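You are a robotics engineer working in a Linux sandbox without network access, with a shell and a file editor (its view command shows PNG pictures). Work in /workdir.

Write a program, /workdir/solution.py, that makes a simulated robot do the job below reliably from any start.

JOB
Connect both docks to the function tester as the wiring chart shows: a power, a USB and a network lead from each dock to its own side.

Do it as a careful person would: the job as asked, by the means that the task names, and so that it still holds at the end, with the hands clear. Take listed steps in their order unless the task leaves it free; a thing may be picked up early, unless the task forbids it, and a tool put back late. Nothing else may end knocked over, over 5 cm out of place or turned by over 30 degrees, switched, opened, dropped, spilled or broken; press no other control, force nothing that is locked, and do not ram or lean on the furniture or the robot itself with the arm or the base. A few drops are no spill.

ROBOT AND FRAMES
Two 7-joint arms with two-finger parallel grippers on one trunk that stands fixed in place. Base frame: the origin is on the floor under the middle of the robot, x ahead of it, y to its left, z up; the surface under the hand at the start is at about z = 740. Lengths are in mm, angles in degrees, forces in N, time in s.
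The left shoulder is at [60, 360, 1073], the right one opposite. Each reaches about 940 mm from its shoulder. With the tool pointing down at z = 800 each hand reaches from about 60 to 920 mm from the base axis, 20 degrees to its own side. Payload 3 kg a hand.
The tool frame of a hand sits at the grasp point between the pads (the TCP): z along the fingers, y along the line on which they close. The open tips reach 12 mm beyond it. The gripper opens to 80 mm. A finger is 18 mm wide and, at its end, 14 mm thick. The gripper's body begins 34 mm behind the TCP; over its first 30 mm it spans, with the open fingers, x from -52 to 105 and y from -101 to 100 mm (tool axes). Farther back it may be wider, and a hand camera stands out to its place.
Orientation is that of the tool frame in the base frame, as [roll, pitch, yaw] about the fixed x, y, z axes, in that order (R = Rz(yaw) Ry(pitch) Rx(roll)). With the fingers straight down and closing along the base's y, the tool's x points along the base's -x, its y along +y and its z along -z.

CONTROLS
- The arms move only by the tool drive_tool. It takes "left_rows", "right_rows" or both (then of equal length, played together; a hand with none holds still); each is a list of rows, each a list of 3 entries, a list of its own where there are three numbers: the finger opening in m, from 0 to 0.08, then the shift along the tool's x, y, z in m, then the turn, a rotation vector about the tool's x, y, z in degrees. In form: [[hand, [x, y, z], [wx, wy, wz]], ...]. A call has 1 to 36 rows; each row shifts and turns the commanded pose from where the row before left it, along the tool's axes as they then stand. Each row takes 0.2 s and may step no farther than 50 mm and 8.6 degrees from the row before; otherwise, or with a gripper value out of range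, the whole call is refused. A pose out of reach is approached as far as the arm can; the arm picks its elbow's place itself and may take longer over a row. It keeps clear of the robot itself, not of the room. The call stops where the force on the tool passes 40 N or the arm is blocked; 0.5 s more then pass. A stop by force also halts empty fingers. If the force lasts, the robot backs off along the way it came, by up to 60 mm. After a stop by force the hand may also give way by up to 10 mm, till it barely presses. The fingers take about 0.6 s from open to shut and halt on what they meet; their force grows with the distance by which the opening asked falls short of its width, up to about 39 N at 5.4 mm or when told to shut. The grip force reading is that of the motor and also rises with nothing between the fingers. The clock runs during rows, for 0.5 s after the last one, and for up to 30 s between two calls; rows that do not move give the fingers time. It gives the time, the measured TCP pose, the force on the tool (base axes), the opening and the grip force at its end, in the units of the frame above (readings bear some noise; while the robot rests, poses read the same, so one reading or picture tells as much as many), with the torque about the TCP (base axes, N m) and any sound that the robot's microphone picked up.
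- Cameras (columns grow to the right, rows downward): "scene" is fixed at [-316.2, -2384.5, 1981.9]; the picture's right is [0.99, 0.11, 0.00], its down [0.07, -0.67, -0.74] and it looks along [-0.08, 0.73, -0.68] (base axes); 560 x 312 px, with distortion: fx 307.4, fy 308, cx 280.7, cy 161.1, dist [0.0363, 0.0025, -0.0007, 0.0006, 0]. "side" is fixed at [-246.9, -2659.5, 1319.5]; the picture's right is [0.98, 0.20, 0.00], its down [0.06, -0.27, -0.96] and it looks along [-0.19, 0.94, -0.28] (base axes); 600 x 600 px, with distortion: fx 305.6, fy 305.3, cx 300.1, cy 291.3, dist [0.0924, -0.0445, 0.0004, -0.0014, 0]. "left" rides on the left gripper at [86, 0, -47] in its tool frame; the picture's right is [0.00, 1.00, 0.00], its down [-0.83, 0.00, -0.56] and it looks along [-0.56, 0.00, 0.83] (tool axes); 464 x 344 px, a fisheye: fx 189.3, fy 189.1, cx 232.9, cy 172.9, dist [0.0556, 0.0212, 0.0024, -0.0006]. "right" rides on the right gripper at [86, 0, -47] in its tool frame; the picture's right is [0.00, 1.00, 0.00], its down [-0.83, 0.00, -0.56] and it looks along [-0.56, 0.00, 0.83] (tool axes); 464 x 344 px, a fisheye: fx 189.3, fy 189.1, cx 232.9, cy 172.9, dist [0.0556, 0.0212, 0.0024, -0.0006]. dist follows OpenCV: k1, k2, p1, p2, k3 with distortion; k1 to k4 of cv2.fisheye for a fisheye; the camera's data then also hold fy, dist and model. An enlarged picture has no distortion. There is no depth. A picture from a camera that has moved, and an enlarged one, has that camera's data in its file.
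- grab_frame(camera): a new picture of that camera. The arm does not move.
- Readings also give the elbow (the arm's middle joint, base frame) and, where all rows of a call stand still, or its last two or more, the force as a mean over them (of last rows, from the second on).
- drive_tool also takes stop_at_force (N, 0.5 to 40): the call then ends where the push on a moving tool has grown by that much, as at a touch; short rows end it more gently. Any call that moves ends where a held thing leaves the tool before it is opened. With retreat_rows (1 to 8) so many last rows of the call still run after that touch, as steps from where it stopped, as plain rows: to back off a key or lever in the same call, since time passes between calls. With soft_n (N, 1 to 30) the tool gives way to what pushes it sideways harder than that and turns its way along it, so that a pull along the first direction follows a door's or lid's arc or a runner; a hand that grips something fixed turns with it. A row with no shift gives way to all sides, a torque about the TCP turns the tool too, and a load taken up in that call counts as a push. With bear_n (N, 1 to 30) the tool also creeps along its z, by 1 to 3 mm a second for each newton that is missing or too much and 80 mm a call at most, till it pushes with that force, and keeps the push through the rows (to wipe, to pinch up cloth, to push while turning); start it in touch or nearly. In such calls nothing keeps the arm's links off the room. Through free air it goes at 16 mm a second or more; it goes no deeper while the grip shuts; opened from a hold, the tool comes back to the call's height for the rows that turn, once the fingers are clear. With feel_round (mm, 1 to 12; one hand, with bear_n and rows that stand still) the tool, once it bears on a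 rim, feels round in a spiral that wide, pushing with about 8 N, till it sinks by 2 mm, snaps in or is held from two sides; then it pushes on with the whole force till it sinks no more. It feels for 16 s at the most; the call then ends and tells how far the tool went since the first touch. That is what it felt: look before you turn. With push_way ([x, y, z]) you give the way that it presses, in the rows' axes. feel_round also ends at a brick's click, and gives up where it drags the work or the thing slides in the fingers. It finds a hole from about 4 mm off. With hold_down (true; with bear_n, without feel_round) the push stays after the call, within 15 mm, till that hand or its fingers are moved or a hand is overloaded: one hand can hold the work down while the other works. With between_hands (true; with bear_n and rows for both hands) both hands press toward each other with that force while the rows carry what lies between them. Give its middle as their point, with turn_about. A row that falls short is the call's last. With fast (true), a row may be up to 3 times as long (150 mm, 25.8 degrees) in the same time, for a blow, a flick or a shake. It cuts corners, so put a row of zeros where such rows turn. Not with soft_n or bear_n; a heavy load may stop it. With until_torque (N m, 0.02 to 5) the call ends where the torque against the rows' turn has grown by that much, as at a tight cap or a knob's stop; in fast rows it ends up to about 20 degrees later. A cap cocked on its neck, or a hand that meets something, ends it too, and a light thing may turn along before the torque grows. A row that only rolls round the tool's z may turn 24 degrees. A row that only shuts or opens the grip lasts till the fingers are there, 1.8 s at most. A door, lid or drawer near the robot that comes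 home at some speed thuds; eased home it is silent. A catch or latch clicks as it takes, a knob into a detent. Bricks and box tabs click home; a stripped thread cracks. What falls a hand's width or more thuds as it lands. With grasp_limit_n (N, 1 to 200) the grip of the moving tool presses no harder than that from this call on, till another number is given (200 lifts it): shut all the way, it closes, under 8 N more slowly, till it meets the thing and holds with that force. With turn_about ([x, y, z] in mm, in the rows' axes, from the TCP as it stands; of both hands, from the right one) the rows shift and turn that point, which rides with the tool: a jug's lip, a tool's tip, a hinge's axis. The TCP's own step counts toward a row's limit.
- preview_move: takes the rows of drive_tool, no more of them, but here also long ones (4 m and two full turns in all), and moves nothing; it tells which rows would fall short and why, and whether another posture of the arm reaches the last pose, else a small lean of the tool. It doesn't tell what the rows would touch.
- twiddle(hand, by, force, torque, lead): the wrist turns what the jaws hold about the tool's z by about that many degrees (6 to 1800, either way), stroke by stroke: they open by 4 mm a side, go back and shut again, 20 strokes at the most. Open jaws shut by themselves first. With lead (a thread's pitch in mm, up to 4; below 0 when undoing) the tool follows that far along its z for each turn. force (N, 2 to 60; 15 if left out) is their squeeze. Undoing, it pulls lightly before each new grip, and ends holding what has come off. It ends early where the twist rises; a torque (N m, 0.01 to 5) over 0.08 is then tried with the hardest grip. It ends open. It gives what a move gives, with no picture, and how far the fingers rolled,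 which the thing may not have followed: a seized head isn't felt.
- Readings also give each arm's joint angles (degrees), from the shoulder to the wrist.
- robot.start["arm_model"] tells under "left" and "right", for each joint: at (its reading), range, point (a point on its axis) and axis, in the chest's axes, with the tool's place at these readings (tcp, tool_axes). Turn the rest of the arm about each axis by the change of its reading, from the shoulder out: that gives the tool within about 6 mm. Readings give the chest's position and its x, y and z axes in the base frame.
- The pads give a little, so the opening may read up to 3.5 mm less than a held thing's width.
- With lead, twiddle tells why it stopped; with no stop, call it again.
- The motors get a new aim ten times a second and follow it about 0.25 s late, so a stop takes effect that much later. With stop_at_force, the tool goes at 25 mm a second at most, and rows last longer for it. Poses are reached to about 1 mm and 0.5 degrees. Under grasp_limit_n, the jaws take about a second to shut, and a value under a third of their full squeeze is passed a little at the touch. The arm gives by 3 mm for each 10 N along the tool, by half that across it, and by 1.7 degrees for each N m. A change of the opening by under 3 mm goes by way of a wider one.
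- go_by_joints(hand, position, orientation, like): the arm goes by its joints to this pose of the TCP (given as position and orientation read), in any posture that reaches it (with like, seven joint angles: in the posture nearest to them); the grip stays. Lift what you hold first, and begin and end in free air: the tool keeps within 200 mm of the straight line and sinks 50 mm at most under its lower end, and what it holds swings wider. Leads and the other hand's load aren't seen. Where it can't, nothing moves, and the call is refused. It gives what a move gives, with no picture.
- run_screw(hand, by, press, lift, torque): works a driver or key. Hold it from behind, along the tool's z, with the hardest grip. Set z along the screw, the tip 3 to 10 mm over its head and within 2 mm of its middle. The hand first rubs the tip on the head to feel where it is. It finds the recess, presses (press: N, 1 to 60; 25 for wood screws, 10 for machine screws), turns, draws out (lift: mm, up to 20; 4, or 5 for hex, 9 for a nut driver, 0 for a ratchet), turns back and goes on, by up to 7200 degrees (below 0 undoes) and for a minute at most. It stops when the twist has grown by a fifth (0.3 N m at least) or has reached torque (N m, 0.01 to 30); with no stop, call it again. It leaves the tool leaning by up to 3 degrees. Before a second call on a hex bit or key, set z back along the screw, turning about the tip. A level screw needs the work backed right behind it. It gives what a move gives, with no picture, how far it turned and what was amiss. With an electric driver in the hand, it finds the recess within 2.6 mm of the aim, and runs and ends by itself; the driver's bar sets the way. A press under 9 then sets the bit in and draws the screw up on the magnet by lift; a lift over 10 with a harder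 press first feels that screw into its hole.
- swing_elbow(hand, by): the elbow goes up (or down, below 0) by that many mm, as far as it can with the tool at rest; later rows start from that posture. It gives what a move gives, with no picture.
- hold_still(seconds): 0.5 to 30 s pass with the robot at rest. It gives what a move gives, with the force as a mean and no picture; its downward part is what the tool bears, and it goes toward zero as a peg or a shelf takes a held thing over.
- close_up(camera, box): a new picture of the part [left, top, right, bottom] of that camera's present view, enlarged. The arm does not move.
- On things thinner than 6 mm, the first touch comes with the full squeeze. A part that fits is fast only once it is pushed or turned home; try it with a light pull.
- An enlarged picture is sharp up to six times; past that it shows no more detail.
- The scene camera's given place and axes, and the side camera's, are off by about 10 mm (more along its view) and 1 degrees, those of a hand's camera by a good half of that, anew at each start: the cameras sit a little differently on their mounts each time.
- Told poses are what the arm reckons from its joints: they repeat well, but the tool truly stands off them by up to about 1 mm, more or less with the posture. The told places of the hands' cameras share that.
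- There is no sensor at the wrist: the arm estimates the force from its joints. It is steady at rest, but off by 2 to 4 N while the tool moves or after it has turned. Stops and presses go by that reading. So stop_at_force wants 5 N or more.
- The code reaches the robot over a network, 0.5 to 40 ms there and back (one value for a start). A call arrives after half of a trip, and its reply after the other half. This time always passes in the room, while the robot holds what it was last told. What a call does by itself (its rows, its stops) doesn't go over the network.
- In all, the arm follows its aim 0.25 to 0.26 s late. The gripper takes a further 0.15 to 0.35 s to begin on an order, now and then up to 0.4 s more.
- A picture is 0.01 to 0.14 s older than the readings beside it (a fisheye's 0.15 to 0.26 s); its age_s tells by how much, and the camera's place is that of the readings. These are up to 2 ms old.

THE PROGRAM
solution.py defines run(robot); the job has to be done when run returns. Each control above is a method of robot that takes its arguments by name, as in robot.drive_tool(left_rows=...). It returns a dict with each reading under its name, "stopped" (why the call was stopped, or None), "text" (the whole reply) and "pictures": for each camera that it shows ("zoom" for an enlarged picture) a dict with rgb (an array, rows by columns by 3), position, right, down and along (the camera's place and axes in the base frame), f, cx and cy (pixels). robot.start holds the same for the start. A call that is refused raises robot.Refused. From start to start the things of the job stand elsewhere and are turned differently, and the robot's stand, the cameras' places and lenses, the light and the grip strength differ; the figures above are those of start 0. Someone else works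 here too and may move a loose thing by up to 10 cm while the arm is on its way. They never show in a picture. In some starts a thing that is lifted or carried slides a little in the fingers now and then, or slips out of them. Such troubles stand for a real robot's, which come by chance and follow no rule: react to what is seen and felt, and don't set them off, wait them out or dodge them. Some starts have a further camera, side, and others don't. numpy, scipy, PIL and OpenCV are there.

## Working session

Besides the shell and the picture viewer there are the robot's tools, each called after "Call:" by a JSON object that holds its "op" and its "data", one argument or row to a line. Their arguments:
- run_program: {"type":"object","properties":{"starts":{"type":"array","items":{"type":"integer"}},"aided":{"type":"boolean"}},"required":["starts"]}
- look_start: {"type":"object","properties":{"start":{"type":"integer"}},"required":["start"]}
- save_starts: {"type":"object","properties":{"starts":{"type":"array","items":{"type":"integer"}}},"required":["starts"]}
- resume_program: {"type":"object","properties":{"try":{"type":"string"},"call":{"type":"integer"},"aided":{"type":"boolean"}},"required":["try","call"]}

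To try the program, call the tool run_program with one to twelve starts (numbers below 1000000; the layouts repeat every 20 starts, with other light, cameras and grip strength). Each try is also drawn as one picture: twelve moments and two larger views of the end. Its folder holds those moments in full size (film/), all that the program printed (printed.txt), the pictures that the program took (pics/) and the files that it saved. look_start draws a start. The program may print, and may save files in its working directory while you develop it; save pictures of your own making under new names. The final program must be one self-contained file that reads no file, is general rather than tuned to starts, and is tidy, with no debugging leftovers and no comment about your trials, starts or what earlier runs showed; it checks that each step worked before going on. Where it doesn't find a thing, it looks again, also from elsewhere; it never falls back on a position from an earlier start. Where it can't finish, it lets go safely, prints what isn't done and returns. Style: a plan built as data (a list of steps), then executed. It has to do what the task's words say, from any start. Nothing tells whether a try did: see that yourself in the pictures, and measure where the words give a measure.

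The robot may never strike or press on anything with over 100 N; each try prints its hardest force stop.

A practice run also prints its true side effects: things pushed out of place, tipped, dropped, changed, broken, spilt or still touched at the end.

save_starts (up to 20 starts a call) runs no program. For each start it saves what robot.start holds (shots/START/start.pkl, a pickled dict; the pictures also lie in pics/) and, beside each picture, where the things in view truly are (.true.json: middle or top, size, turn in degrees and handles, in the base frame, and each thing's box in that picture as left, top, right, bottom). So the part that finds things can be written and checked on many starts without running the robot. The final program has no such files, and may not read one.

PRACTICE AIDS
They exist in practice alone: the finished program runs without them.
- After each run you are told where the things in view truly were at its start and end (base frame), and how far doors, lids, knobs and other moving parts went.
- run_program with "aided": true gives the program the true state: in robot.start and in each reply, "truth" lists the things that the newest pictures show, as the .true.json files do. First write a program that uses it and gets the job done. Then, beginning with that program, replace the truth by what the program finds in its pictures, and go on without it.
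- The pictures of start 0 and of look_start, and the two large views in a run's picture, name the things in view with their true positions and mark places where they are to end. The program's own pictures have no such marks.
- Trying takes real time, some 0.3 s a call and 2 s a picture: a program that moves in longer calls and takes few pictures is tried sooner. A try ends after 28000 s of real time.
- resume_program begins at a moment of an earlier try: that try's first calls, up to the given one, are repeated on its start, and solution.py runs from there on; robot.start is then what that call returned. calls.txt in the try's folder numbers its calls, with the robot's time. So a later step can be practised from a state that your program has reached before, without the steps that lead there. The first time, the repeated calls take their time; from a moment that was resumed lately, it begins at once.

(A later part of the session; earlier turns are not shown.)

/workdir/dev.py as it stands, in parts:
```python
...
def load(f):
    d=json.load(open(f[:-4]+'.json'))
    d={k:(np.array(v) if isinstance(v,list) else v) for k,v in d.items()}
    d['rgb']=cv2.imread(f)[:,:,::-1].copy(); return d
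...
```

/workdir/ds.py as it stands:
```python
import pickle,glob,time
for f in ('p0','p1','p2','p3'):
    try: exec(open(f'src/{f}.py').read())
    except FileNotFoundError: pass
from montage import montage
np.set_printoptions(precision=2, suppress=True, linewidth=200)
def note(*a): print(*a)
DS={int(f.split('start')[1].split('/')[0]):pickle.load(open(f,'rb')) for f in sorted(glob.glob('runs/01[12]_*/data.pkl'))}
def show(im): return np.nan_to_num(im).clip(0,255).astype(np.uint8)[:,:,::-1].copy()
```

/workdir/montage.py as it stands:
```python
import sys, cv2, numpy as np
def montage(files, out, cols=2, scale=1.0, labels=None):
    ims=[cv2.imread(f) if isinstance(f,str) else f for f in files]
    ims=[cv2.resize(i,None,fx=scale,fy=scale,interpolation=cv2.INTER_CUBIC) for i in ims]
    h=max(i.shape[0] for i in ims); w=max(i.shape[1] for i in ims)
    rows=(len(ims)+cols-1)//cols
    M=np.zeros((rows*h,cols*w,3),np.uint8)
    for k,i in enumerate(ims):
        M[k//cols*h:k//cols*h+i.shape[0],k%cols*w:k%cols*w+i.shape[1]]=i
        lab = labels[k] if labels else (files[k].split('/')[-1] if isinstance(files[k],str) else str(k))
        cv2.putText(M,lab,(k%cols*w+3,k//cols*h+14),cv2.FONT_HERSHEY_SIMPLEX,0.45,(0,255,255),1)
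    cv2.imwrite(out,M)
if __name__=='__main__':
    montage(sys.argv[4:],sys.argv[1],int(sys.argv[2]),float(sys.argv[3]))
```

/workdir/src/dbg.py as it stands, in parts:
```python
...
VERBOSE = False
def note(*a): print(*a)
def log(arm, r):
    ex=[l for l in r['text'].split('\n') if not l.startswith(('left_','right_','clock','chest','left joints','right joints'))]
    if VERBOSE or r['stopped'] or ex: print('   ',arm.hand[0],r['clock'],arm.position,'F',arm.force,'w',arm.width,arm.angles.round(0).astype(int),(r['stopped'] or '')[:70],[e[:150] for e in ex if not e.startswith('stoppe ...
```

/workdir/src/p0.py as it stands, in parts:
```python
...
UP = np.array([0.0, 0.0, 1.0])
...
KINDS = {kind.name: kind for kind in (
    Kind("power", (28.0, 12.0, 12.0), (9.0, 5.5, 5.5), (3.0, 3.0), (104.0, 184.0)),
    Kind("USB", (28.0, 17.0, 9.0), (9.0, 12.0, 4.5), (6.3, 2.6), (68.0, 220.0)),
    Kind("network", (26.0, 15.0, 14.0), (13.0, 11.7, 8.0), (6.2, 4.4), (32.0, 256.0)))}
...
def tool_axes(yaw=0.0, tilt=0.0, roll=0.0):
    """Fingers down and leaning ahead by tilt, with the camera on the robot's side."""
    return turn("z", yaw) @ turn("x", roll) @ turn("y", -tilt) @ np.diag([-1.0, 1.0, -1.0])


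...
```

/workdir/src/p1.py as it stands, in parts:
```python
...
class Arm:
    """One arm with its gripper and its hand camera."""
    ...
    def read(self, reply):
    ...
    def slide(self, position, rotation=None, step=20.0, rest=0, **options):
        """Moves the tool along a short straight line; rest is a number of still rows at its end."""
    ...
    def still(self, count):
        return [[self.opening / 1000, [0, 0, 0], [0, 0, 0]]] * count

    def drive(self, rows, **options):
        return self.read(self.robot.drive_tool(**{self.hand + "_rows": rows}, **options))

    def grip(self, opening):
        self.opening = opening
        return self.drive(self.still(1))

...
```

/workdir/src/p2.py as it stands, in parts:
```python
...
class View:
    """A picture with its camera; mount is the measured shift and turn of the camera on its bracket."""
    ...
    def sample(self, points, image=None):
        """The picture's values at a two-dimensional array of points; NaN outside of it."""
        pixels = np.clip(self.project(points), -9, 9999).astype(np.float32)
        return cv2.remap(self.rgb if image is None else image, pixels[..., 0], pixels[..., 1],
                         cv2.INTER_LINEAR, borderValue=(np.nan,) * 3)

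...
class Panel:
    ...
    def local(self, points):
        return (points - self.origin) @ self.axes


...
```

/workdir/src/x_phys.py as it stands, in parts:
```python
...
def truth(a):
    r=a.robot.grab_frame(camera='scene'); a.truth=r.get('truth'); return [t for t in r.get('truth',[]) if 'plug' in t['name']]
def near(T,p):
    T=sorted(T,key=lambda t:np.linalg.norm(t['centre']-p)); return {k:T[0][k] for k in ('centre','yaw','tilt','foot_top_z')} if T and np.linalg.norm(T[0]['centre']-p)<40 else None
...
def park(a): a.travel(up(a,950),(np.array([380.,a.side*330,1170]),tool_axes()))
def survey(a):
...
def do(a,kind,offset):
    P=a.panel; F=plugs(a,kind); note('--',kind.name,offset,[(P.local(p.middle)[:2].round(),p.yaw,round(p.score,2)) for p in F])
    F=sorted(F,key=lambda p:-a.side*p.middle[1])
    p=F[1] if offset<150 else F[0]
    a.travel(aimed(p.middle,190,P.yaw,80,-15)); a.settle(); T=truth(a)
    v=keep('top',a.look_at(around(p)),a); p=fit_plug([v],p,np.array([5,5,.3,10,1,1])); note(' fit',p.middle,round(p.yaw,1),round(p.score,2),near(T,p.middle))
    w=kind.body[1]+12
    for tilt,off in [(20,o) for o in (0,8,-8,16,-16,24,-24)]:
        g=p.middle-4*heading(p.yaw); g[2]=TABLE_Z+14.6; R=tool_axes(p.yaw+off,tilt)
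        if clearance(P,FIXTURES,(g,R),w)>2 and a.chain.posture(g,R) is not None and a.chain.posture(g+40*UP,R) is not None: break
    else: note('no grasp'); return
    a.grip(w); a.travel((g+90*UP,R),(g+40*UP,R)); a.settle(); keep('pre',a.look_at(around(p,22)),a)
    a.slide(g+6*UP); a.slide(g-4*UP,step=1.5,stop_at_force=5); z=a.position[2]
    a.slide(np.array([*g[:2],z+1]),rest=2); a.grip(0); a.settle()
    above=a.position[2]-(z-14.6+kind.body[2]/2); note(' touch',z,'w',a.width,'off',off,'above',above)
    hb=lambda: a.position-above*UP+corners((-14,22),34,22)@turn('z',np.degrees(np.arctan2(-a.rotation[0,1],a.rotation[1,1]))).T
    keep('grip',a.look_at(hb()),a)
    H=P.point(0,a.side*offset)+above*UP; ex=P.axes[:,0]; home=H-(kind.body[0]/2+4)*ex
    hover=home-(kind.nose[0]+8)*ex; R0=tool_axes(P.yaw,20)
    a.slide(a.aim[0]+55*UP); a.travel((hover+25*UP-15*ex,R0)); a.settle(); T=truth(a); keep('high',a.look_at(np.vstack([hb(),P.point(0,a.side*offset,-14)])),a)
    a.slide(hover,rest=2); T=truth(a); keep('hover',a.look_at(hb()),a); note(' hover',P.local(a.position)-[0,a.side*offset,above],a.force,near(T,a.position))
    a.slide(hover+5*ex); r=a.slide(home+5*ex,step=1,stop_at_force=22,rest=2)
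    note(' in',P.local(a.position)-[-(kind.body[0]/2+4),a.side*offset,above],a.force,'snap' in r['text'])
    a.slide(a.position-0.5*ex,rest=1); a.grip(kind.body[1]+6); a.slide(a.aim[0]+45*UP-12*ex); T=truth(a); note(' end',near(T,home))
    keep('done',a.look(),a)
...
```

Call:
{"op": "run_program", "data": {
  "starts": [10],
  "aided": true
}}

```text
start 10: the program ran to its end; ended at 625 s after 625 calls; force stops 0; side effects: none; picture: runs/013_start10/film.png
truly, at the start (base frame, mm): power lead middle [452.0, 39.0, 743.0]; power plug middle [543.0, 89.0, 746.0], turned -76.0 degrees; power plug middle [555.0, 38.0, 746.0], turned -76.0 degrees; usb lead middle [437.0, 257.0, 742.0]; usb plug middle [522.0, 316.0, 744.0], turned -70.0 degrees; usb plug middle [540.0, 267.0, 744.0], turned -70.0 degrees; network lead middle [394.0, 117.0, 743.0]; network plug middle [477.0, 181.0, 747.0], turned -67.0 degrees; network plug middle [498.0, 133.0, 747.0], turned -67.0 degrees; power lead middle [449.0, -142.0, 743.0]; power plug middle [547.0, -108.0, 746.0], turned -85.0 degrees; power plug middle [551.0, -159.0, 746.0], turned -85.0 degrees; usb lead middle [433.0, -35.0, 742.0]; usb plug middle [531.0, -6.0, 744.0], turned -89.0 degrees; usb plug middle [533.0, -58.0, 744.0], turned -89.0 degrees; network lead middle [500.0, -316.0, 743.0]
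truly, at the end (base frame, mm): power lead middle [549.0, 197.0, 761.0]; power plug middle [616.0, 194.0, 775.0], turned -89.0 degrees; power plug middle [614.0, 116.0, 776.0], turned -96.0 degrees; usb lead middle [525.0, 146.0, 761.0]; usb plug middle [616.0, 230.0, 776.0], turned -90.0 degrees; usb plug middle [616.0, 78.0, 775.0], turned -90.0 degrees; network lead middle [506.0, 166.0, 753.0]; network plug middle [601.0, 265.0, 748.0], turned -62.0 degrees; network plug middle [581.0, 50.0, 753.0], turned -130.0 degrees; power lead middle [519.0, -131.0, 756.0]; power plug middle [616.0, -94.0, 775.0], turned -90.0 degrees; power plug middle [616.0, -174.0, 776.0], turned -90.0 degrees; usb lead middle [517.0, -124.0, 752.0]; usb plug middle [616.0, -59.0, 775.0], turned -87.0 degrees; usb plug middle [605.0, -208.0, 744.0], turned -114.0 degrees; network lead middle [536.0, -134.0, 765.0]
 in row 7 (right hand): the force on the tool changed by as muc 
 touch 754.5 w 16.3 off 0 above 10.899999999999977
 hover [-34.99  -0.13  -0.19] [ 0.8  1.4 -0.2] {'centre': [598.0, -58.0, 776.0], 'yaw': -90.0, 'tilt': 90, 'foot_top_z': [772.0, 781.0]}
    r 486.3 [612.5 -58.  787.2] F [-8.2 -0.2 -1.1] w 16.3 [ 49  39 -19 119   2   8  34]  ['heard: snap']
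 in [ 1.41 -0.19 -0.39] [-8.2 -0.2 -1.1] True
 end {'centre': [616.0, -58.0, 776.0], 'yaw': -90.0, 'tilt': 90, 'foot_top_z': [771.0, 781.0]}
-- USB 220.0 [(array([-74., -82.]), 18.0, np.float64(1.29))]
 fit [554.3  -70.08 744.51] 20.8 0.97 {'centre': [554.0, -70.0, 744.0], 'yaw': -69.0, 'tilt': 90, 'foot_top_z': [740.0, 749.0]}
    r 514.4 [551.2 -71.  759. ] F [0.3 1.2 2.5] w 29.2 [ 40  36  -8 131   0  -7  13] stopped in row 6 (right hand): the force on the tool changed by as muc 
 touch 759.0 w 15.9 off 0 above 10.800000000000068
 hover [-35.07   0.17   0.01] [-1.2 -0.4  0.1] {'centre': [599.0, -210.0, 772.0], 'yaw': -91.0, 'tilt': 90, 'foot_top_z': [768.0, 777.0]}
 in [-3.37  0.2  -1.09] [-19.3   0.6   2. ] False
 end {'centre': [616.0, -174.0, 776.0], 'yaw': -90.0, 'tilt': 89, 'foot_top_z': [770.0, 782.0]}
-- network 32.0 [(array([ -26., -307.]), -6.0, np.float64(1.4)), (array([ -29., -360.]), -6.0, np.float64(1.4)), (array([-47.,  42.]), -36.0, np.float64(1.37))]
 fit [ 600.85 -296.13  746.97] -3.7 0.99 None
    r 556.4 [ 596.1 -296.5  754.4] F [-0.5  0.9  0. ] w 26.9 [ 16  35  -8 137   0 -10  14] stopped in row 7 (right hand): the force on the tool changed by as muc 
 touch 754.4 w 14.5 off 0 above 8.700000000000045
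 hover [-38.46  -0.34   0.11] [0.5 0.7 0.8] None
    r 572.6 [612.9 -21.9 784.9] F [-10.   -2.2   0.5] w 14.5 [ 52  41 -20 115   2  10  37]  ['heard: snap']
 in [ 0.74 -0.09 -0.49] [-10.   -2.2   0.5] True
 end {'centre': [616.0, -59.0, 775.0], 'yaw': -87.0, 'tilt': 92, 'foot_top_z': [770.0, 781.0]}
-- network 256.0 [(array([ -59., -266.]), -60.0, np.float64(1.39)), (array([-46.,  41.]), -36.0, np.float64(1.37))]
 fit [ 569.29 -255.25  746.98] -57.9 0.99 None
    r 600.7 [ 567.  -251.2  754.4] F [ 1.2  0.3 -1.5] w 27.6 [ 48  37 -29 138   3  -2  56] stopped in row 7 (right hand): the force on the tool changed by as muc 
 touch 754.4 w 14.5 off 24 above 8.700000000000045
 hover [-37.8    0.17  -0.09] [-0.3  0.5 -0.2] None
    r 616.0 [ 612.2 -246.2  785. ] F [-13.8  -1.5  -0.3] w 14.5 [ 22  32 -10 134  -2  -4  16]  ['heard: snap']
 in [ 0.5  -0.39 -0.39] [-13.8  -1.5  -0.3] True
 end None
```

```bash
cd /workdir && head -c 7500 runs/013_start10/printed.txt | grep -v "stopped in row" | sed -E "s/np.float64|array|'centre': |'foot_top_z': //g" | cut -c1-200; cat > t9.py <<'E'
import pickle,sys,cv2
from montage import montage
O=pickle.load(open(sys.argv[1]+'/data.pkl','rb'))
ims=[(o[0]+str(i),o[1]['rgb'][:,:,::-1].copy()) for i,o in enumerate(O) if o[0] in sys.argv[4:]]
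montage([i[1] for i in ims],'v/a.png',int(sys.argv[2]),float(sys.argv[3]),[i[0] for i in ims])
E
python3 t9.py runs/013_start10 6 0.62 chart
```

```text
calibrated 39 [ -3.53   5.85  -4.96  -0.41  -0.09   0.43 629.25   9.46 775.26  -0.02] 0.15176954448125687
-- power 104.0 [(([-74.,  28.]), 12.0, (1.4)), (([-87.,  78.]), 12.0, (1.4)), (([ -82., -118.]), 0.0, (1.39))]
 fit [554.49  37.78 745.96] 13.9 0.98 {[555.0, 38.0, 746.0], 'yaw': -76.0, 'tilt': 90, [740.0, 752.0]}
 touch 754.6 w 11.3 off 0 above 9.600000000000023
 hover [-34.89  -0.18  -0.06] [ 0.1 -0.3 -0.9] {[598.0, 113.0, 775.0], 'yaw': -90.0, 'tilt': 90, [769.0, 781.0]}
    l 85.3 [612.2 113.9 785.5] F [-11.4   2.    2.6] w 11.3 [ 43  36 -17 125   0   3  30]  ['heard: snap']
 in [0.91 0.43 0.64] [-11.4   2.    2.6] True
 end {[616.0, 114.0, 776.0], 'yaw': -90.0, 'tilt': 90, [770.0, 782.0]}
-- power 184.0 [(([ -83., -118.]), 0.0, (1.39)), (([-82.,  83.]), -30.0, (1.35))]
 fit [547.01  93.74 745.97] -30.4 0.93 {[547.0, 94.0, 746.0], 'yaw': -120.0, 'tilt': 90, [740.0, 752.0]}
 touch 756.6 w 11.5 off 0 above 9.600000000000023
 hover [-36.32  -0.08  -0.26] [-3.8 -1.1  0.6] {[607.0, 193.0, 776.0], 'yaw': -91.0, 'tilt': 100, [766.0, 786.0]}
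 in [-9.72  0.43 -1.46] [-0.3  0.  -0.2] True
 end {[616.0, 194.0, 775.0], 'yaw': -90.0, 'tilt': 94, [767.0, 782.0]}
-- USB 68.0 [(([-96., -67.]), 0.0, (1.39)), (([-97., -16.]), 0.0, (1.39)), (([-88., 257.]), 18.0, (1.38)), (([-107.,  305.]), 18.0, (1.38))]
 fit [539.52 266.64 744.46] 20.1 0.99 {[540.0, 267.0, 744.0], 'yaw': -70.0, 'tilt': 90, [740.0, 749.0]}
 touch 754.7 w 16.3 off 0 above 11.100000000000023
 hover [-34.28   0.32  -0.06] [ 0.9 -1.3  1.8] {[599.0, 78.0, 775.0], 'yaw': -90.0, 'tilt': 90, [771.0, 780.0]}
    l 176.2 [612.1  77.7 786.9] F [-16.5   2.9   2.7] w 16.3 [ 47  38 -18 122   0   6  34]  ['heard: snap']
 in [0.82 0.23 0.54] [-16.5   2.9   2.7] True
 end {[616.0, 78.0, 776.0], 'yaw': -90.0, 'tilt': 90, [771.0, 781.0]}
-- USB 220.0 [(([-95., -68.]), 0.0, (1.39)), (([-96., -16.]), 0.0, (1.39)), (([-102.,  301.]), 66.0, (1.36))]
 fit [527.53 309.44 744.47] 65.6 0.99 {[528.0, 310.0, 744.0], 'yaw': -24.0, 'tilt': 90, [740.0, 749.0]}
 touch 754.8 w 16.3 off 0 above 11.100000000000023
 hover [-35.23   0.22   0.14] [-1.8  2.1  0.2] {[599.0, 230.0, 776.0], 'yaw': -89.0, 'tilt': 90, [771.0, 780.0]}
    l 223.2 [611.4 229.3 787.2] F [-14.9   1.3   2. ] w 16.3 [ 25  32 -11 133  -3  -3  20]  ['heard: snap']
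 in [ 0.07 -0.17  0.84] [-14.9   1.3   2. ] True
 end {[616.0, 230.0, 776.0], 'yaw': -90.0, 'tilt': 90, [771.0, 781.0]}
-- network 32.0 [(([-134.,  126.]), 24.0, (1.32)), (([-156.,  170.]), 24.0, (1.19))]
 fit [496.46 134.8  746.97] 20.5 0.98 {[498.0, 136.0, 747.0], 'yaw': -70.0, 'tilt': 90, [740.0, 754.0]}
 touch 758.4 w 14.3 off 0 above 8.100000000000023
 hover [-37.86  -0.28   0.34] [-2.  -0.2  2.3] {[598.0, 41.0, 772.0], 'yaw': -91.0, 'tilt': 91, [765.0, 779.0]}
 in [-12.86  -1.07  -0.26] [-1.9 -0.5  0.3] False
 end {[616.0, 78.0, 776.0], 'yaw': -91.0, 'tilt': 91, [770.0, 781.0]}
-- network 256.0 [(([-149.,  170.]), 54.0, (1.4)), (([-38.,  38.]), -18.0, (1.4))]
 fit [480.54 179.02 746.97] 54.3 0.98 {[482.0, 181.0, 747.0], 'yaw': -36.0, 'tilt': 90, [740.0, 754.0]}
 touch 758.2 w 14.3 off 0 above 8.100000000000023
 hover [-38.25   0.12   0.34] [-1.5 -1.7  0.8] {[597.0, 266.0, 772.0], 'yaw': -90.0, 'tilt': 90, [765.0, 779.0]}
 in [-12.65   0.53  -1.06] [-2.8  0.6 -1.5] False
 end {[616.0, 230.0, 776.0], 'yaw': -90.0, 'tilt': 90, [771.0, 781.0]}
calibrated 41 [  4.11   5.43   9.01   0.44   0.71  -0.19 629.23  10.16 776.69  -0.12] 0.12401125618204897
-- power 104.0 [(([ -82., -118.]), 6.0, (1.4)), (([ -77., -171.]), 0.0, (1.4))]
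 fit [ 546.23 -107.28  745.98] 5.0 0.98 {[547.0, -108.0, 746.0], 'yaw': -85.0, 'tilt': 90, [740.0, 752.0]}
 touch 754.5 w 11.3 off 0 above 9.700000000000045
 hover [-34.61  -0.13   0.11] [ 0.   0.2 -2.3] {[599.0, -94.0, 777.0], 'yaw': -90.0, 'tilt': 90, [771.0, 783.0]}
    r 401.5 [611.5 -94.1 785.8] F [-9.7 -0.7 -1. ] w 11.3 [ 45  37 -18 123   0   5  32]  ['heard: snap']
 in [ 0.49 -0.29 -0.59] [-9.7 -0.7 -1. ] True
 end {[616.0, -94.0, 776.0], 'yaw': -90.0, 'tilt': 89, [770.0, 782.0]}
-- power 184.0 [(([ -75., -170.]), -12.0, (1.4))]
 fit [ 552.7  -158.27  745.98] -9.2 0.99 {[553.0, -159.0, 746.0], 'yaw': -99.0, 'tilt': 90, [740.0, 752.0]}
 touch 754.5 w 11.3 off 0 above 9.600000000000023
 hover [-35.14  -0.73   0.21] [ 0.1 -1.1 -0.3] {[598.0, -174.0, 777.0], 'yaw': -90.0, 'tilt': 90, [771.0, 783.0]}
    r 443.1 [ 612.1 -173.8  785.9] F [-7.9 -0.9 -2.1] w 11.3 [ 34  34 -14 130  -2  -1  26]  ['heard: snap']
 in [ 1.25  0.01 -0.39] [-7.9 -0.9 -2.1] True
 end {[616.0, -174.0, 776.0], 'yaw': -90.0, 'tilt': 89, [770.0, 783.0]}
-- USB 68.0 [(([-97., -17.]), 0.0, (1.4)), (([-95., -69.]), 0.0, (1.4))]
 fit [531.83  -5.83 744.54] 1.2 0.95 {[531.0, -6.0, 744.0], 'yaw': -89.0, 'tilt': 90, [740.0, 749.0]}
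    r 473.3 [528.   -5.4 754.5] F [0.  0.2 0.9] w 29
```

View /workdir/v/a.png

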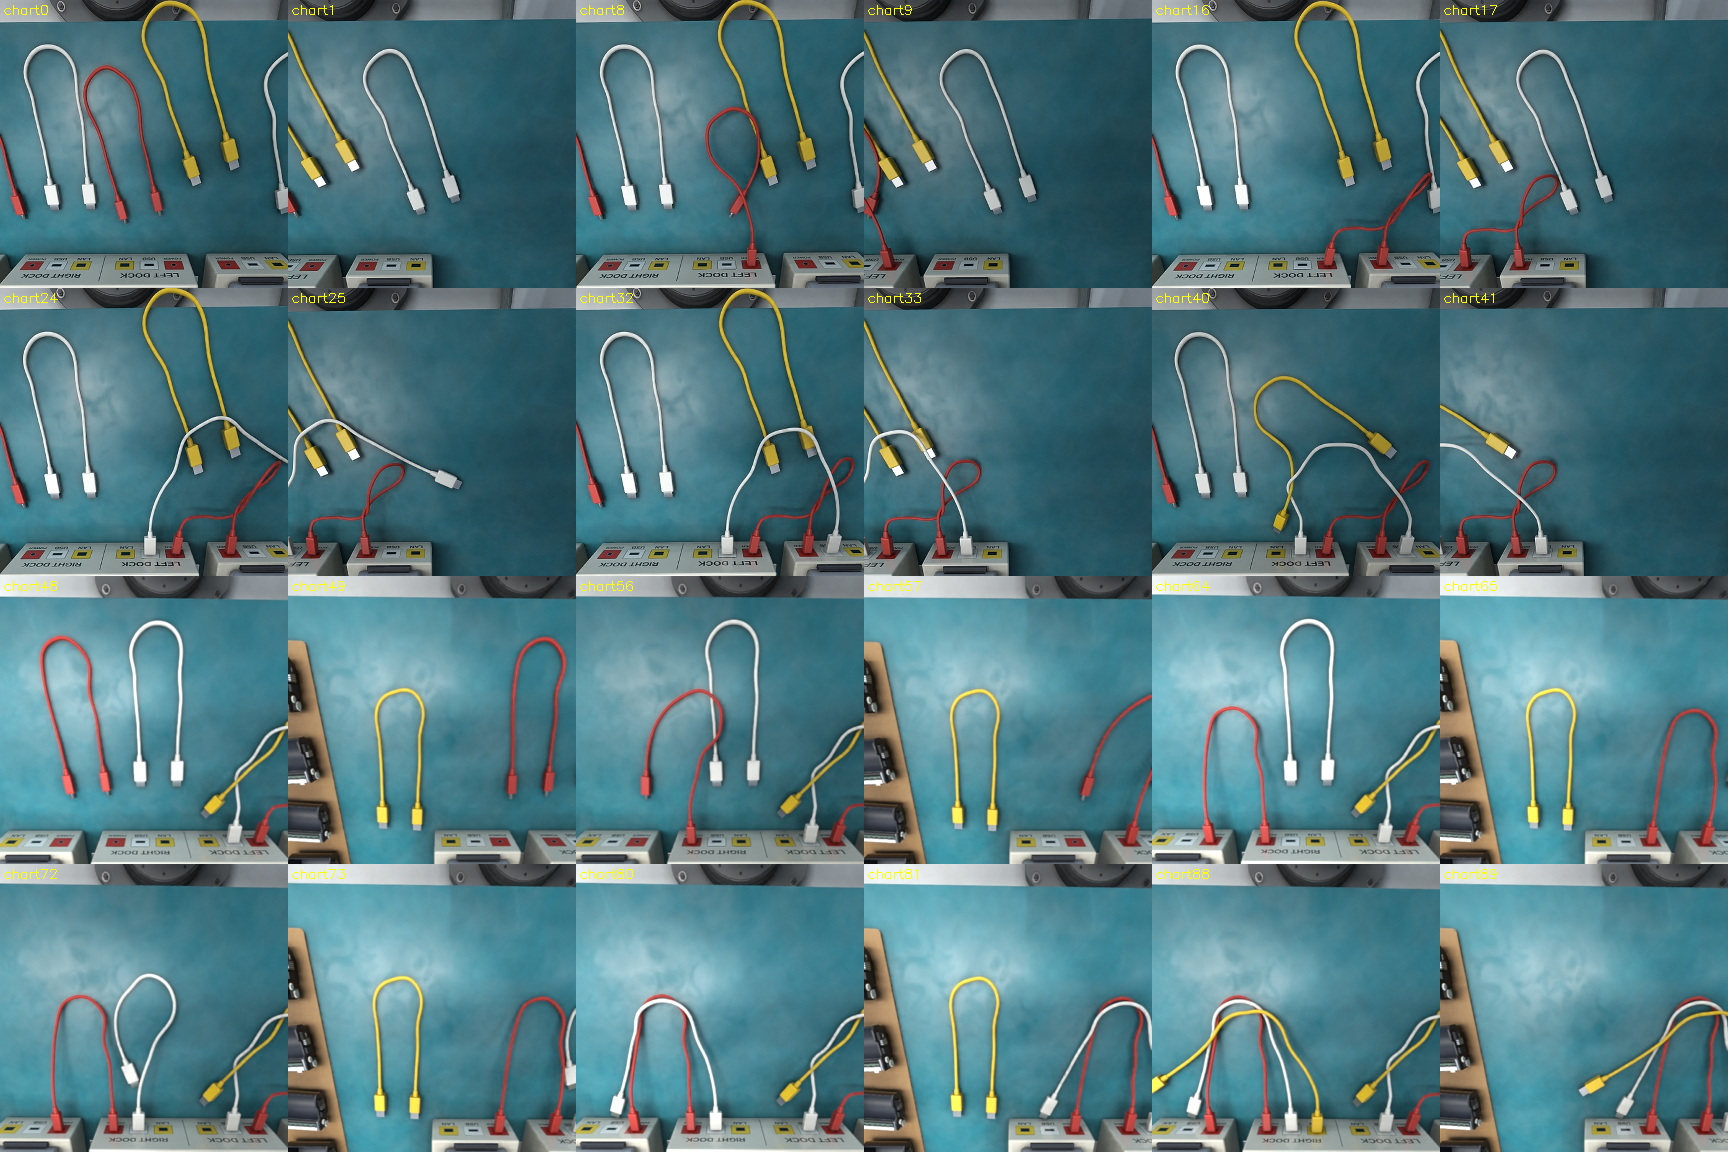

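```bash
cd /workdir && cat > t9.py <<'E'
import pickle,sys,cv2
from montage import montage
O=pickle.load(open(sys.argv[1]+'/data.pkl','rb'))
ims=[(o[0]+str(i),o[1]['rgb'][:,:,::-1].copy()) for i,o in enumerate(O) if o[0] in sys.argv[4:] or str(i) in sys.argv[4:]]
montage([i[1] for i in ims],'v/a.png',int(sys.argv[2]),float(sys.argv[3]),[i[0] for i in ims])
E
python3 t9.py runs/013_start10 4 0.85 3 4 5 6 11 12 13 14 19 20 21 22 35 36 37 38
```

```text
(no output)
```

View /workdir/v/a.png

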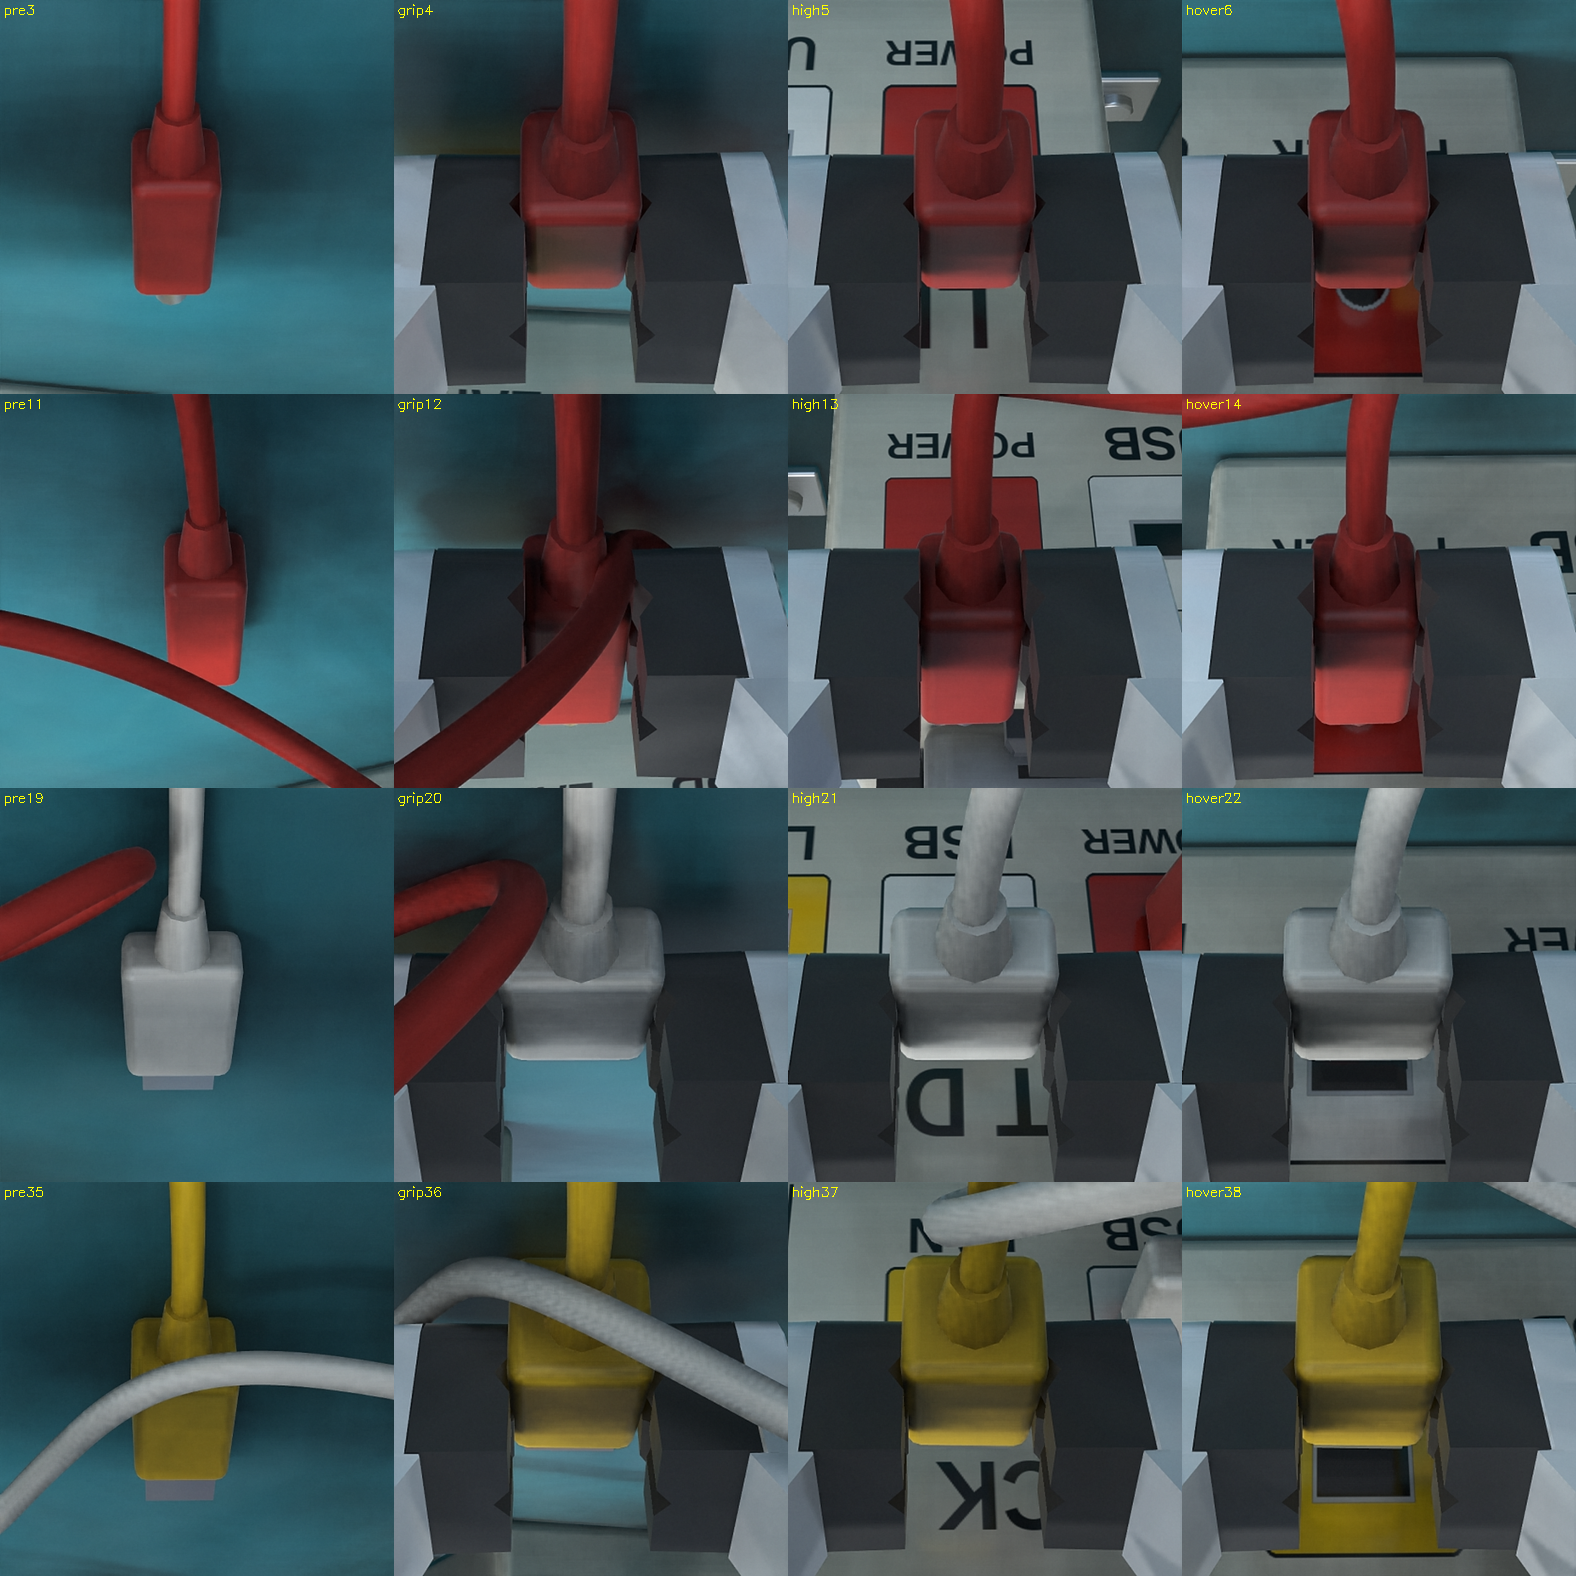

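```bash
cd /workdir && cat > t10.py <<'E'
exec(open('ds.py').read()); exec(open('src/p4.py').read())
import sys
O=pickle.load(open('runs/013_start10/data.pkl','rb'))
kinds=[k for k in KINDS.values() for _ in (0,1)]*2
G=tool_axes(0,20).T   # plug axes in tool frame
def profile(view,pos,R,along,ys,zs):
    y,z=np.meshgrid(ys,zs); pts=np.stack([y*0+along,y,z],-1)
    rgb=view.sample(pos+pts@(R@G).T)
    rgb=cv2.GaussianBlur(np.nan_to_num(rgb),(0,0),1.5)
    g=(rgb[4:]-rgb[:-4])/(rgb[4:]+rgb[:-4]+40).mean(-1,keepdims=True)
    return np.linalg.norm(g.mean(1),axis=-1)
rows=[]
for n,k in enumerate(kinds):
    S=[o for o in O[8*n:8*n+8] if o[0] in('grip','high','hover')]
    L,W,H=k.body; ax=-(15.6-H/2)
    zs=np.arange(-9,9,0.05)
    f=np.array([profile(View(o[1],o[2]),o[3],o[4],4+L/2-1.3,np.arange(-W/2+2.5,W/2-2.5,.1),ax+H/2+zs) for o in S])
    r=np.array([np.minimum(*[profile(View(o[1],o[2]),o[3],o[4],4-L/2+1,sg*np.arange(3.2,W/2-1.2,.1),ax-H/2+zs) for sg in (1,-1)]) for o in S])
    fm,rm=np.median(f,0),np.median(r,0)
    T=[t for t in S[2][5] if 'plug' in t['name']]; t=min(T,key=lambda t:np.linalg.norm(t['centre']-S[2][3]))
    print(k.name,'front %.2f (%.2f) rear %.2f (%.2f)'%(zs[2:][fm.argmax()],fm.max(),zs[2:][rm.argmax()],rm.max()),'truth h',round(t['centre'][2]-S[2][3][2]-ax,1),'a',round(t['centre'][0]-S[2][3][0]-4,1),t['tilt'])
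    im=np.full((130,740,3),255,np.uint8)
    for j,(P,M) in enumerate(((f,fm),(r,rm))):
        for p,c in list(zip(P,((255,200,200),(200,255,200),(200,200,255))))+[(M,(0,0,0))]:
            cv2.polylines(im,[np.stack([np.arange(len(p))+j*370,128-np.clip(p*350,0,125)],1).astype(np.int32)],False,c)
    rows.append(im)
montage(rows,'v/a.png',2,1)
E
python3 t10.py
```

```text
power front -0.75 (0.46) rear -7.20 (0.14) truth h -0.2 a -0.4 90
power front 3.70 (0.26) rear -6.15 (0.16) truth h 1.0 a 10.0 100
USB front -1.00 (0.30) rear -0.70 (0.09) truth h -0.2 a 0.0 90
USB front -0.70 (0.34) rear -0.15 (0.17) truth h 0.6 a 0.9 90
network front -3.60 (0.24) rear -3.40 (0.17) truth h -3.1 a 2.6 91
network front -3.90 (0.31) rear -3.85 (0.18) truth h -3.1 a 1.9 90
power front 0.95 (0.23) rear 1.15 (0.10) truth h 0.1 a 0.6 90
power front 0.45 (0.35) rear 0.65 (0.12) truth h 0.1 a 0.3 90
USB front 0.55 (0.24) rear 0.95 (0.09) truth h -0.3 a -0.1 90
USB front -3.55 (0.25) rear -3.30 (0.12) truth h -4.4 a 1.3 90
network front 0.75 (0.20) rear 0.70 (0.10) truth h -1.9 a 21.3 94
network front 0.90 (0.18) rear 1.65 (0.19) truth h -32.7 a 10.1 90
```

View /workdir/v/a.png

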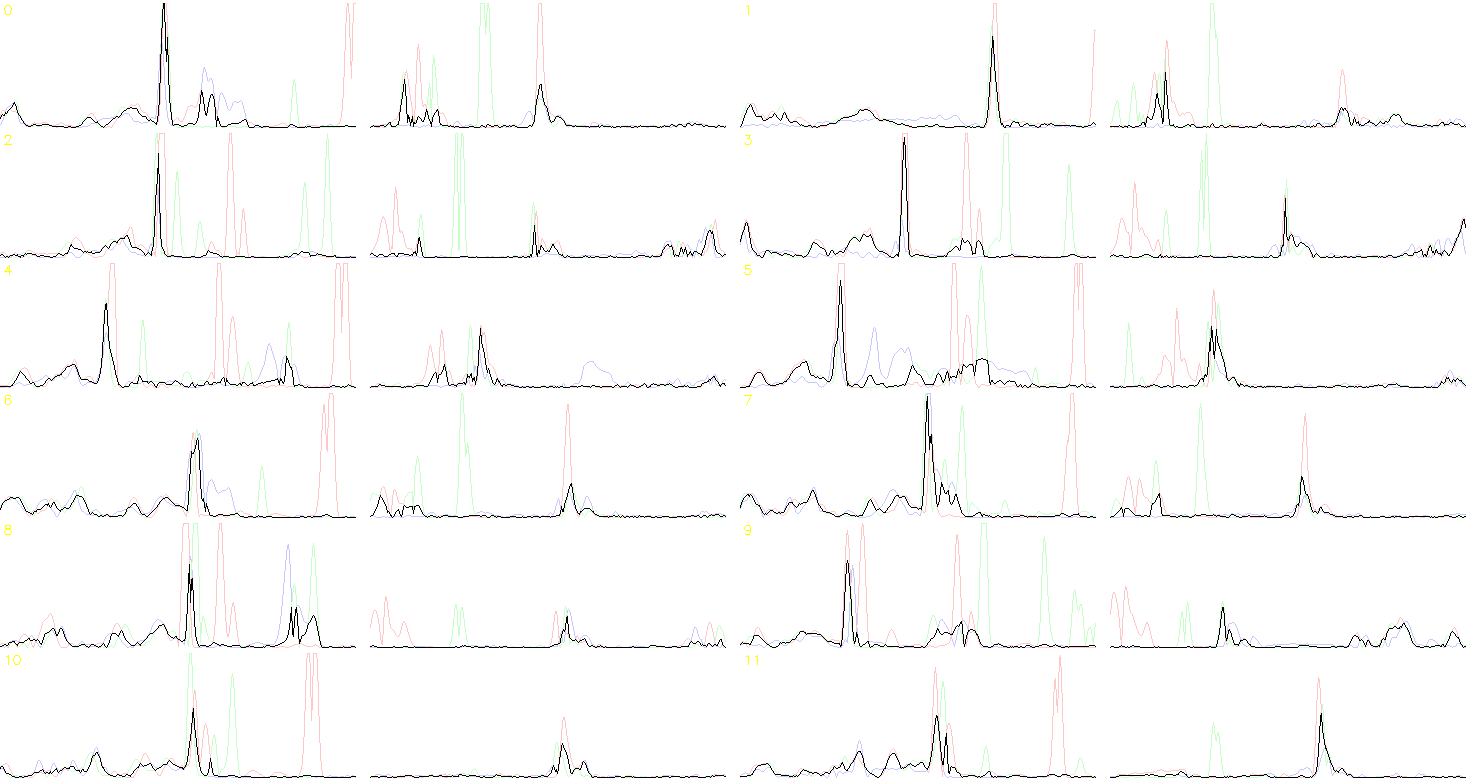

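```bash
cd /workdir/src && python3 - <<'E'
s=open('x_phys.py').read()
a=s.index("    a.slide(hover+5*ex); r=")
s=s[:a]+'''    ey=P.axes[:,1]; rim=home-kind.nose[0]*ex
    def probe(dy,dz):
        o=dy*ey+dz*UP; a.slide(rim-4*ex+o,rest=2); st=P.local(a.position)-P.local(rim)
        r=a.slide(rim+7*ex+o,step=0.8,stop_at_force=11,rest=1); en=P.local(a.position)-P.local(rim)
        note('  try',st[1:].round(1),'->',en.round(1),a.force,bool(r['stopped']),'snap' in r['text']); a.slide(rim-4*ex+o); return 'snap' in r['text']
    for dy,dz in ((0,0),(1,0),(1.7,0),(2.4,0),(-1,0),(-1.7,0),(-2.4,0),(0,1),(0,1.7),(0,2.4),(0,-1),(0,-1.7),(0,-2.4)):
        if probe(dy,dz): break
    T=truth(a); note(near(T,a.position),a.position)
    a.slide(rim-2*ex+2.5*ey+2.5*UP,rest=2)
    r=a.drive(a.still(3),bear_n=12,feel_round=5,push_way=(a.rotation.T@ex).tolist()); note(r['text'][:400], P.local(a.position)-P.local(rim), [k for k in r if not k.startswith(('left','right'))])
    a.aim=(a.position,a.rotation); T=truth(a); note(near(T,a.position),a.position)
    r=a.slide(home+5*ex+ (P.local(a.position)-P.local(home))*[0,1,1],step=1,stop_at_force=22,rest=2); note(' in',P.local(a.position)-P.local(home),a.force,{k:r[k] for k in r if not k.startswith(('left','right','text','truth','chest'))})
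    a.slide(a.position-0.5*ex,rest=1)
    for i in range(5): a.slide(a.aim[0]-1.3*ex,rest=2); note(' pull',P.local(a.position)-P.local(home),a.force)
    T=truth(a); note(near(T,a.position),a.position)
    a.slide(a.position+0.5*ex); a.grip(kind.body[1]+6); a.slide(a.aim[0]+45*UP-12*ex)
def run(robot):
    L,R=Arm(robot,'left'),Arm(robot,'right')
    park(R); survey(L)
    for name in ('power','USB','network'): do(L,KINDS[name],KINDS[name].sockets[name=='power'])
'''
open('x_tol.py','w').write(s)
d=open('dbg.py').read().replace("if VERBOSE or r['stopped'] or ex:","if VERBOSE or (r['stopped'] and 'as much as was asked' not in r['stopped']) or [e for e in ex if not e.startswith(('stopped','heard: snap'))]:")
open('dbg.py','w').write(d)
E
cat p0.py p1.py p2.py p3.py p4.py dbg.py x_tol.py > ../solution.py
```

```text
(no output)
```

Call:
{"op": "run_program", "data": {
  "starts": [9],
  "aided": true
}}

```text
start 9: the program ran to its end; ended at 396 s after 316 calls; force stops 0; side effects: none; picture: runs/014_start9/film.png
truly, at the start (base frame, mm): power lead middle [403.0, 28.0, 744.0]; power plug middle [494.0, 76.0, 746.0], turned -78.0 degrees; power plug middle [506.0, 24.0, 746.0], turned -76.0 degrees; usb lead middle [452.0, 338.0, 742.0]; usb plug middle [550.0, 307.0, 744.0], turned -122.0 degrees; usb plug middle [522.0, 263.0, 744.0], turned -122.0 degrees; network lead middle [488.0, 132.0, 743.0]; network plug middle [579.0, 185.0, 747.0], turned -74.0 degrees; network plug middle [593.0, 135.0, 747.0], turned -74.0 degrees; power lead middle [480.0, -153.0, 743.0]; power plug middle [583.0, -163.0, 746.0], turned -110.0 degrees; power plug middle [565.0, -212.0, 746.0], turned -110.0 degrees; usb lead middle [444.0, -4.0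, 742.0]; usb plug middle [545.0, -24.0, 744.0], turned -117.0 degrees; usb plug middle [521.0, -71.0, 744.0], turned -116.0 degrees; network lead middle [493.0, -313.0, 743.0]
truly, at the end (base frame, mm): power lead middle [480.0, 145.0, 748.0]; power plug middle [610.0, 192.0, 774.0], turned -86.0 degrees; power plug middle [511.0, 29.0, 746.0], turned -129.0 degrees; usb lead middle [489.0, 139.0, 746.0]; usb plug middle [543.0, 261.0, 745.0], turned -33.0 degrees; usb plug middle [599.0, 79.0, 744.0], turned -97.0 degrees; network lead middle [508.0, 92.0, 754.0]; network plug middle [588.0, 186.0, 747.0], turned -60.0 degrees; network plug middle [616.0, 42.0, 776.0], turned -90.0 degrees; power lead middle [480.0, -153.0, 743.0]; power plug middle [583.0, -163.0, 746.0], turned -110.0 degrees; power plug middle [565.0, -212.0, 746.0], turned -110.0 degrees; usb lead middle [444.0, -4.0, 742.0]; usb plug middle [545.0, -24.0, 744.0], turned -117.0 degrees; usb plug middle [521.0, -71.0, 744.0], turned -116.0 degrees; network lead middle [493.0, -313.0, 743.0]
_z': [740.0, 754.0]}
 touch 755.0 w 14.4 off 0 above 8.399999999999977
 hover [-37.77  -0.36  -0.07] [-0.1 -1.2 -0.8] {'centre': [598.0, 41.0, 775.0], 'yaw': -90.0, 'tilt': 90, 'foot_top_z': [768.0, 782.0]}
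  try [-0.2 -0.1] -> [6.1 0.1 0.9] [-1.7  0.3  3.2] False False
  try [ 0.3 -0.5] -> [5.8 0.4 0.3] [-2.8 -0.8  2.6] False False
  try [ 0.9 -0.9] -> [ 1.8  0.9 -0.1] [ 0.  -1.8  2.6] True False
  try [ 3.5 -1.3] -> [ 0.3  3.6 -1.8] [-1.2  1.4  0.8] True False
  try [-0.9  0.3] -> [ 0.4 -1.8 -0.8] [-2.2 -0.1 -0.5] True False
  try [-0.6  0.7] -> [ 0.5 -1.7 -0.2] [-2.9  0.7  1.3] True False
  try [-1.9  0.7] -> [ 0.4 -2.7 -0.4] [-0.9 -0.2 -0.1] True False
  try [0.7 1.5] -> [6.1 0.2 1.1] [-3.6 -0.1  1.9] False False
  try [0.7 1.7] -> [5.7 0.3 1. ] [-3.2 -0.4 -0.3] False False
  try [0.5 1.9] -> [5.5 0.6 0.9] [-3.9 -2.1 -0.1] False False
  try [ 0.5 -2.1] -> [ 1.3  0.  -1.7] [-0.7  0.1  1.5] True False
  try [ 0.8 -2.3] -> [ 0.4  0.1 -3.2] [-1.4 -1.3  0.2] True False
  try [ 0.4 -1.6] -> [ 1.4  0.5 -1.5] [0.2 0.1 1.6] True False
{'centre': [602.0, 42.0, 771.0], 'yaw': -90.0, 'tilt': 90, 'foot_top_z': [764.0, 778.0]} [596.3  41.9 780. ]
    l 384.3 [613.7  42.4 784.9] F [ 0.6 -0.4  0.3] w 14.4 [ 48  40 -18 117  -2   9  38] stopped in row 3 (left hand): it sank and bears again, or is held from ['the left tool went since the first touch: [12.9, -1.8, -0.1]', 'heard: snap']
clock: 384.3
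left_position: [613.7, 42.4, 784.9]
left_orientation: [179.7, 19.1, 179.6]
left_contact_force: [0.6, -0.4, 0.3]
left_mean force: [-6.27, -0.96, 1.08]
left_torque: [-0.16, 0.14, 0.1]
left_width: 14.4
left_finger_force: 31.9
left_joint angles: [48.4, 39.6, -17.5, 117.0, -2.0, 9.2, 37.8]
left_elbow: [253.1, 181.1, 1266.0]
right_position: [380.0, -329.8, 1170.3]
right_orientation: [179.8, [13.53  0.59  1.33] ['stopped', 'text', 'clock', 'the left tool went since the first touch', 'chest position', 'chest axes', 'heard', 'stopped in row 3 (left hand)', 'truth', 'pictures']
{'centre': [619.0, 42.0, 776.0], 'yaw': -90.0, 'tilt': 90, 'foot_top_z': [769.0, 783.0]} [613.7  42.4 784.9]
 in [0.63 0.59 1.33] [-11.6   0.9   2.2] {'stopped': None, 'clock': 386.2, 'pictures': {}}
 pull [0.53 0.59 1.23] [ 3.8 -1.3 -2.7]
 pull [0.43 0.59 1.23] [ 6.7 -1.8 -2.8]
 pull [-0.37  0.49  1.23] [ 7.4 -2.5 -2.6]
 pull [-1.87  0.4   1.33] [ 5.9 -0.5 -1.8]
 pull [-2.97  0.6   1.33] [ 7.3 -1.3 -2.8]
{'centre': [616.0, 42.0, 776.0], 'yaw': -90.0, 'tilt': 90, 'foot_top_z': [769.0, 783.0]} [610.2  42.4 784.9]
```

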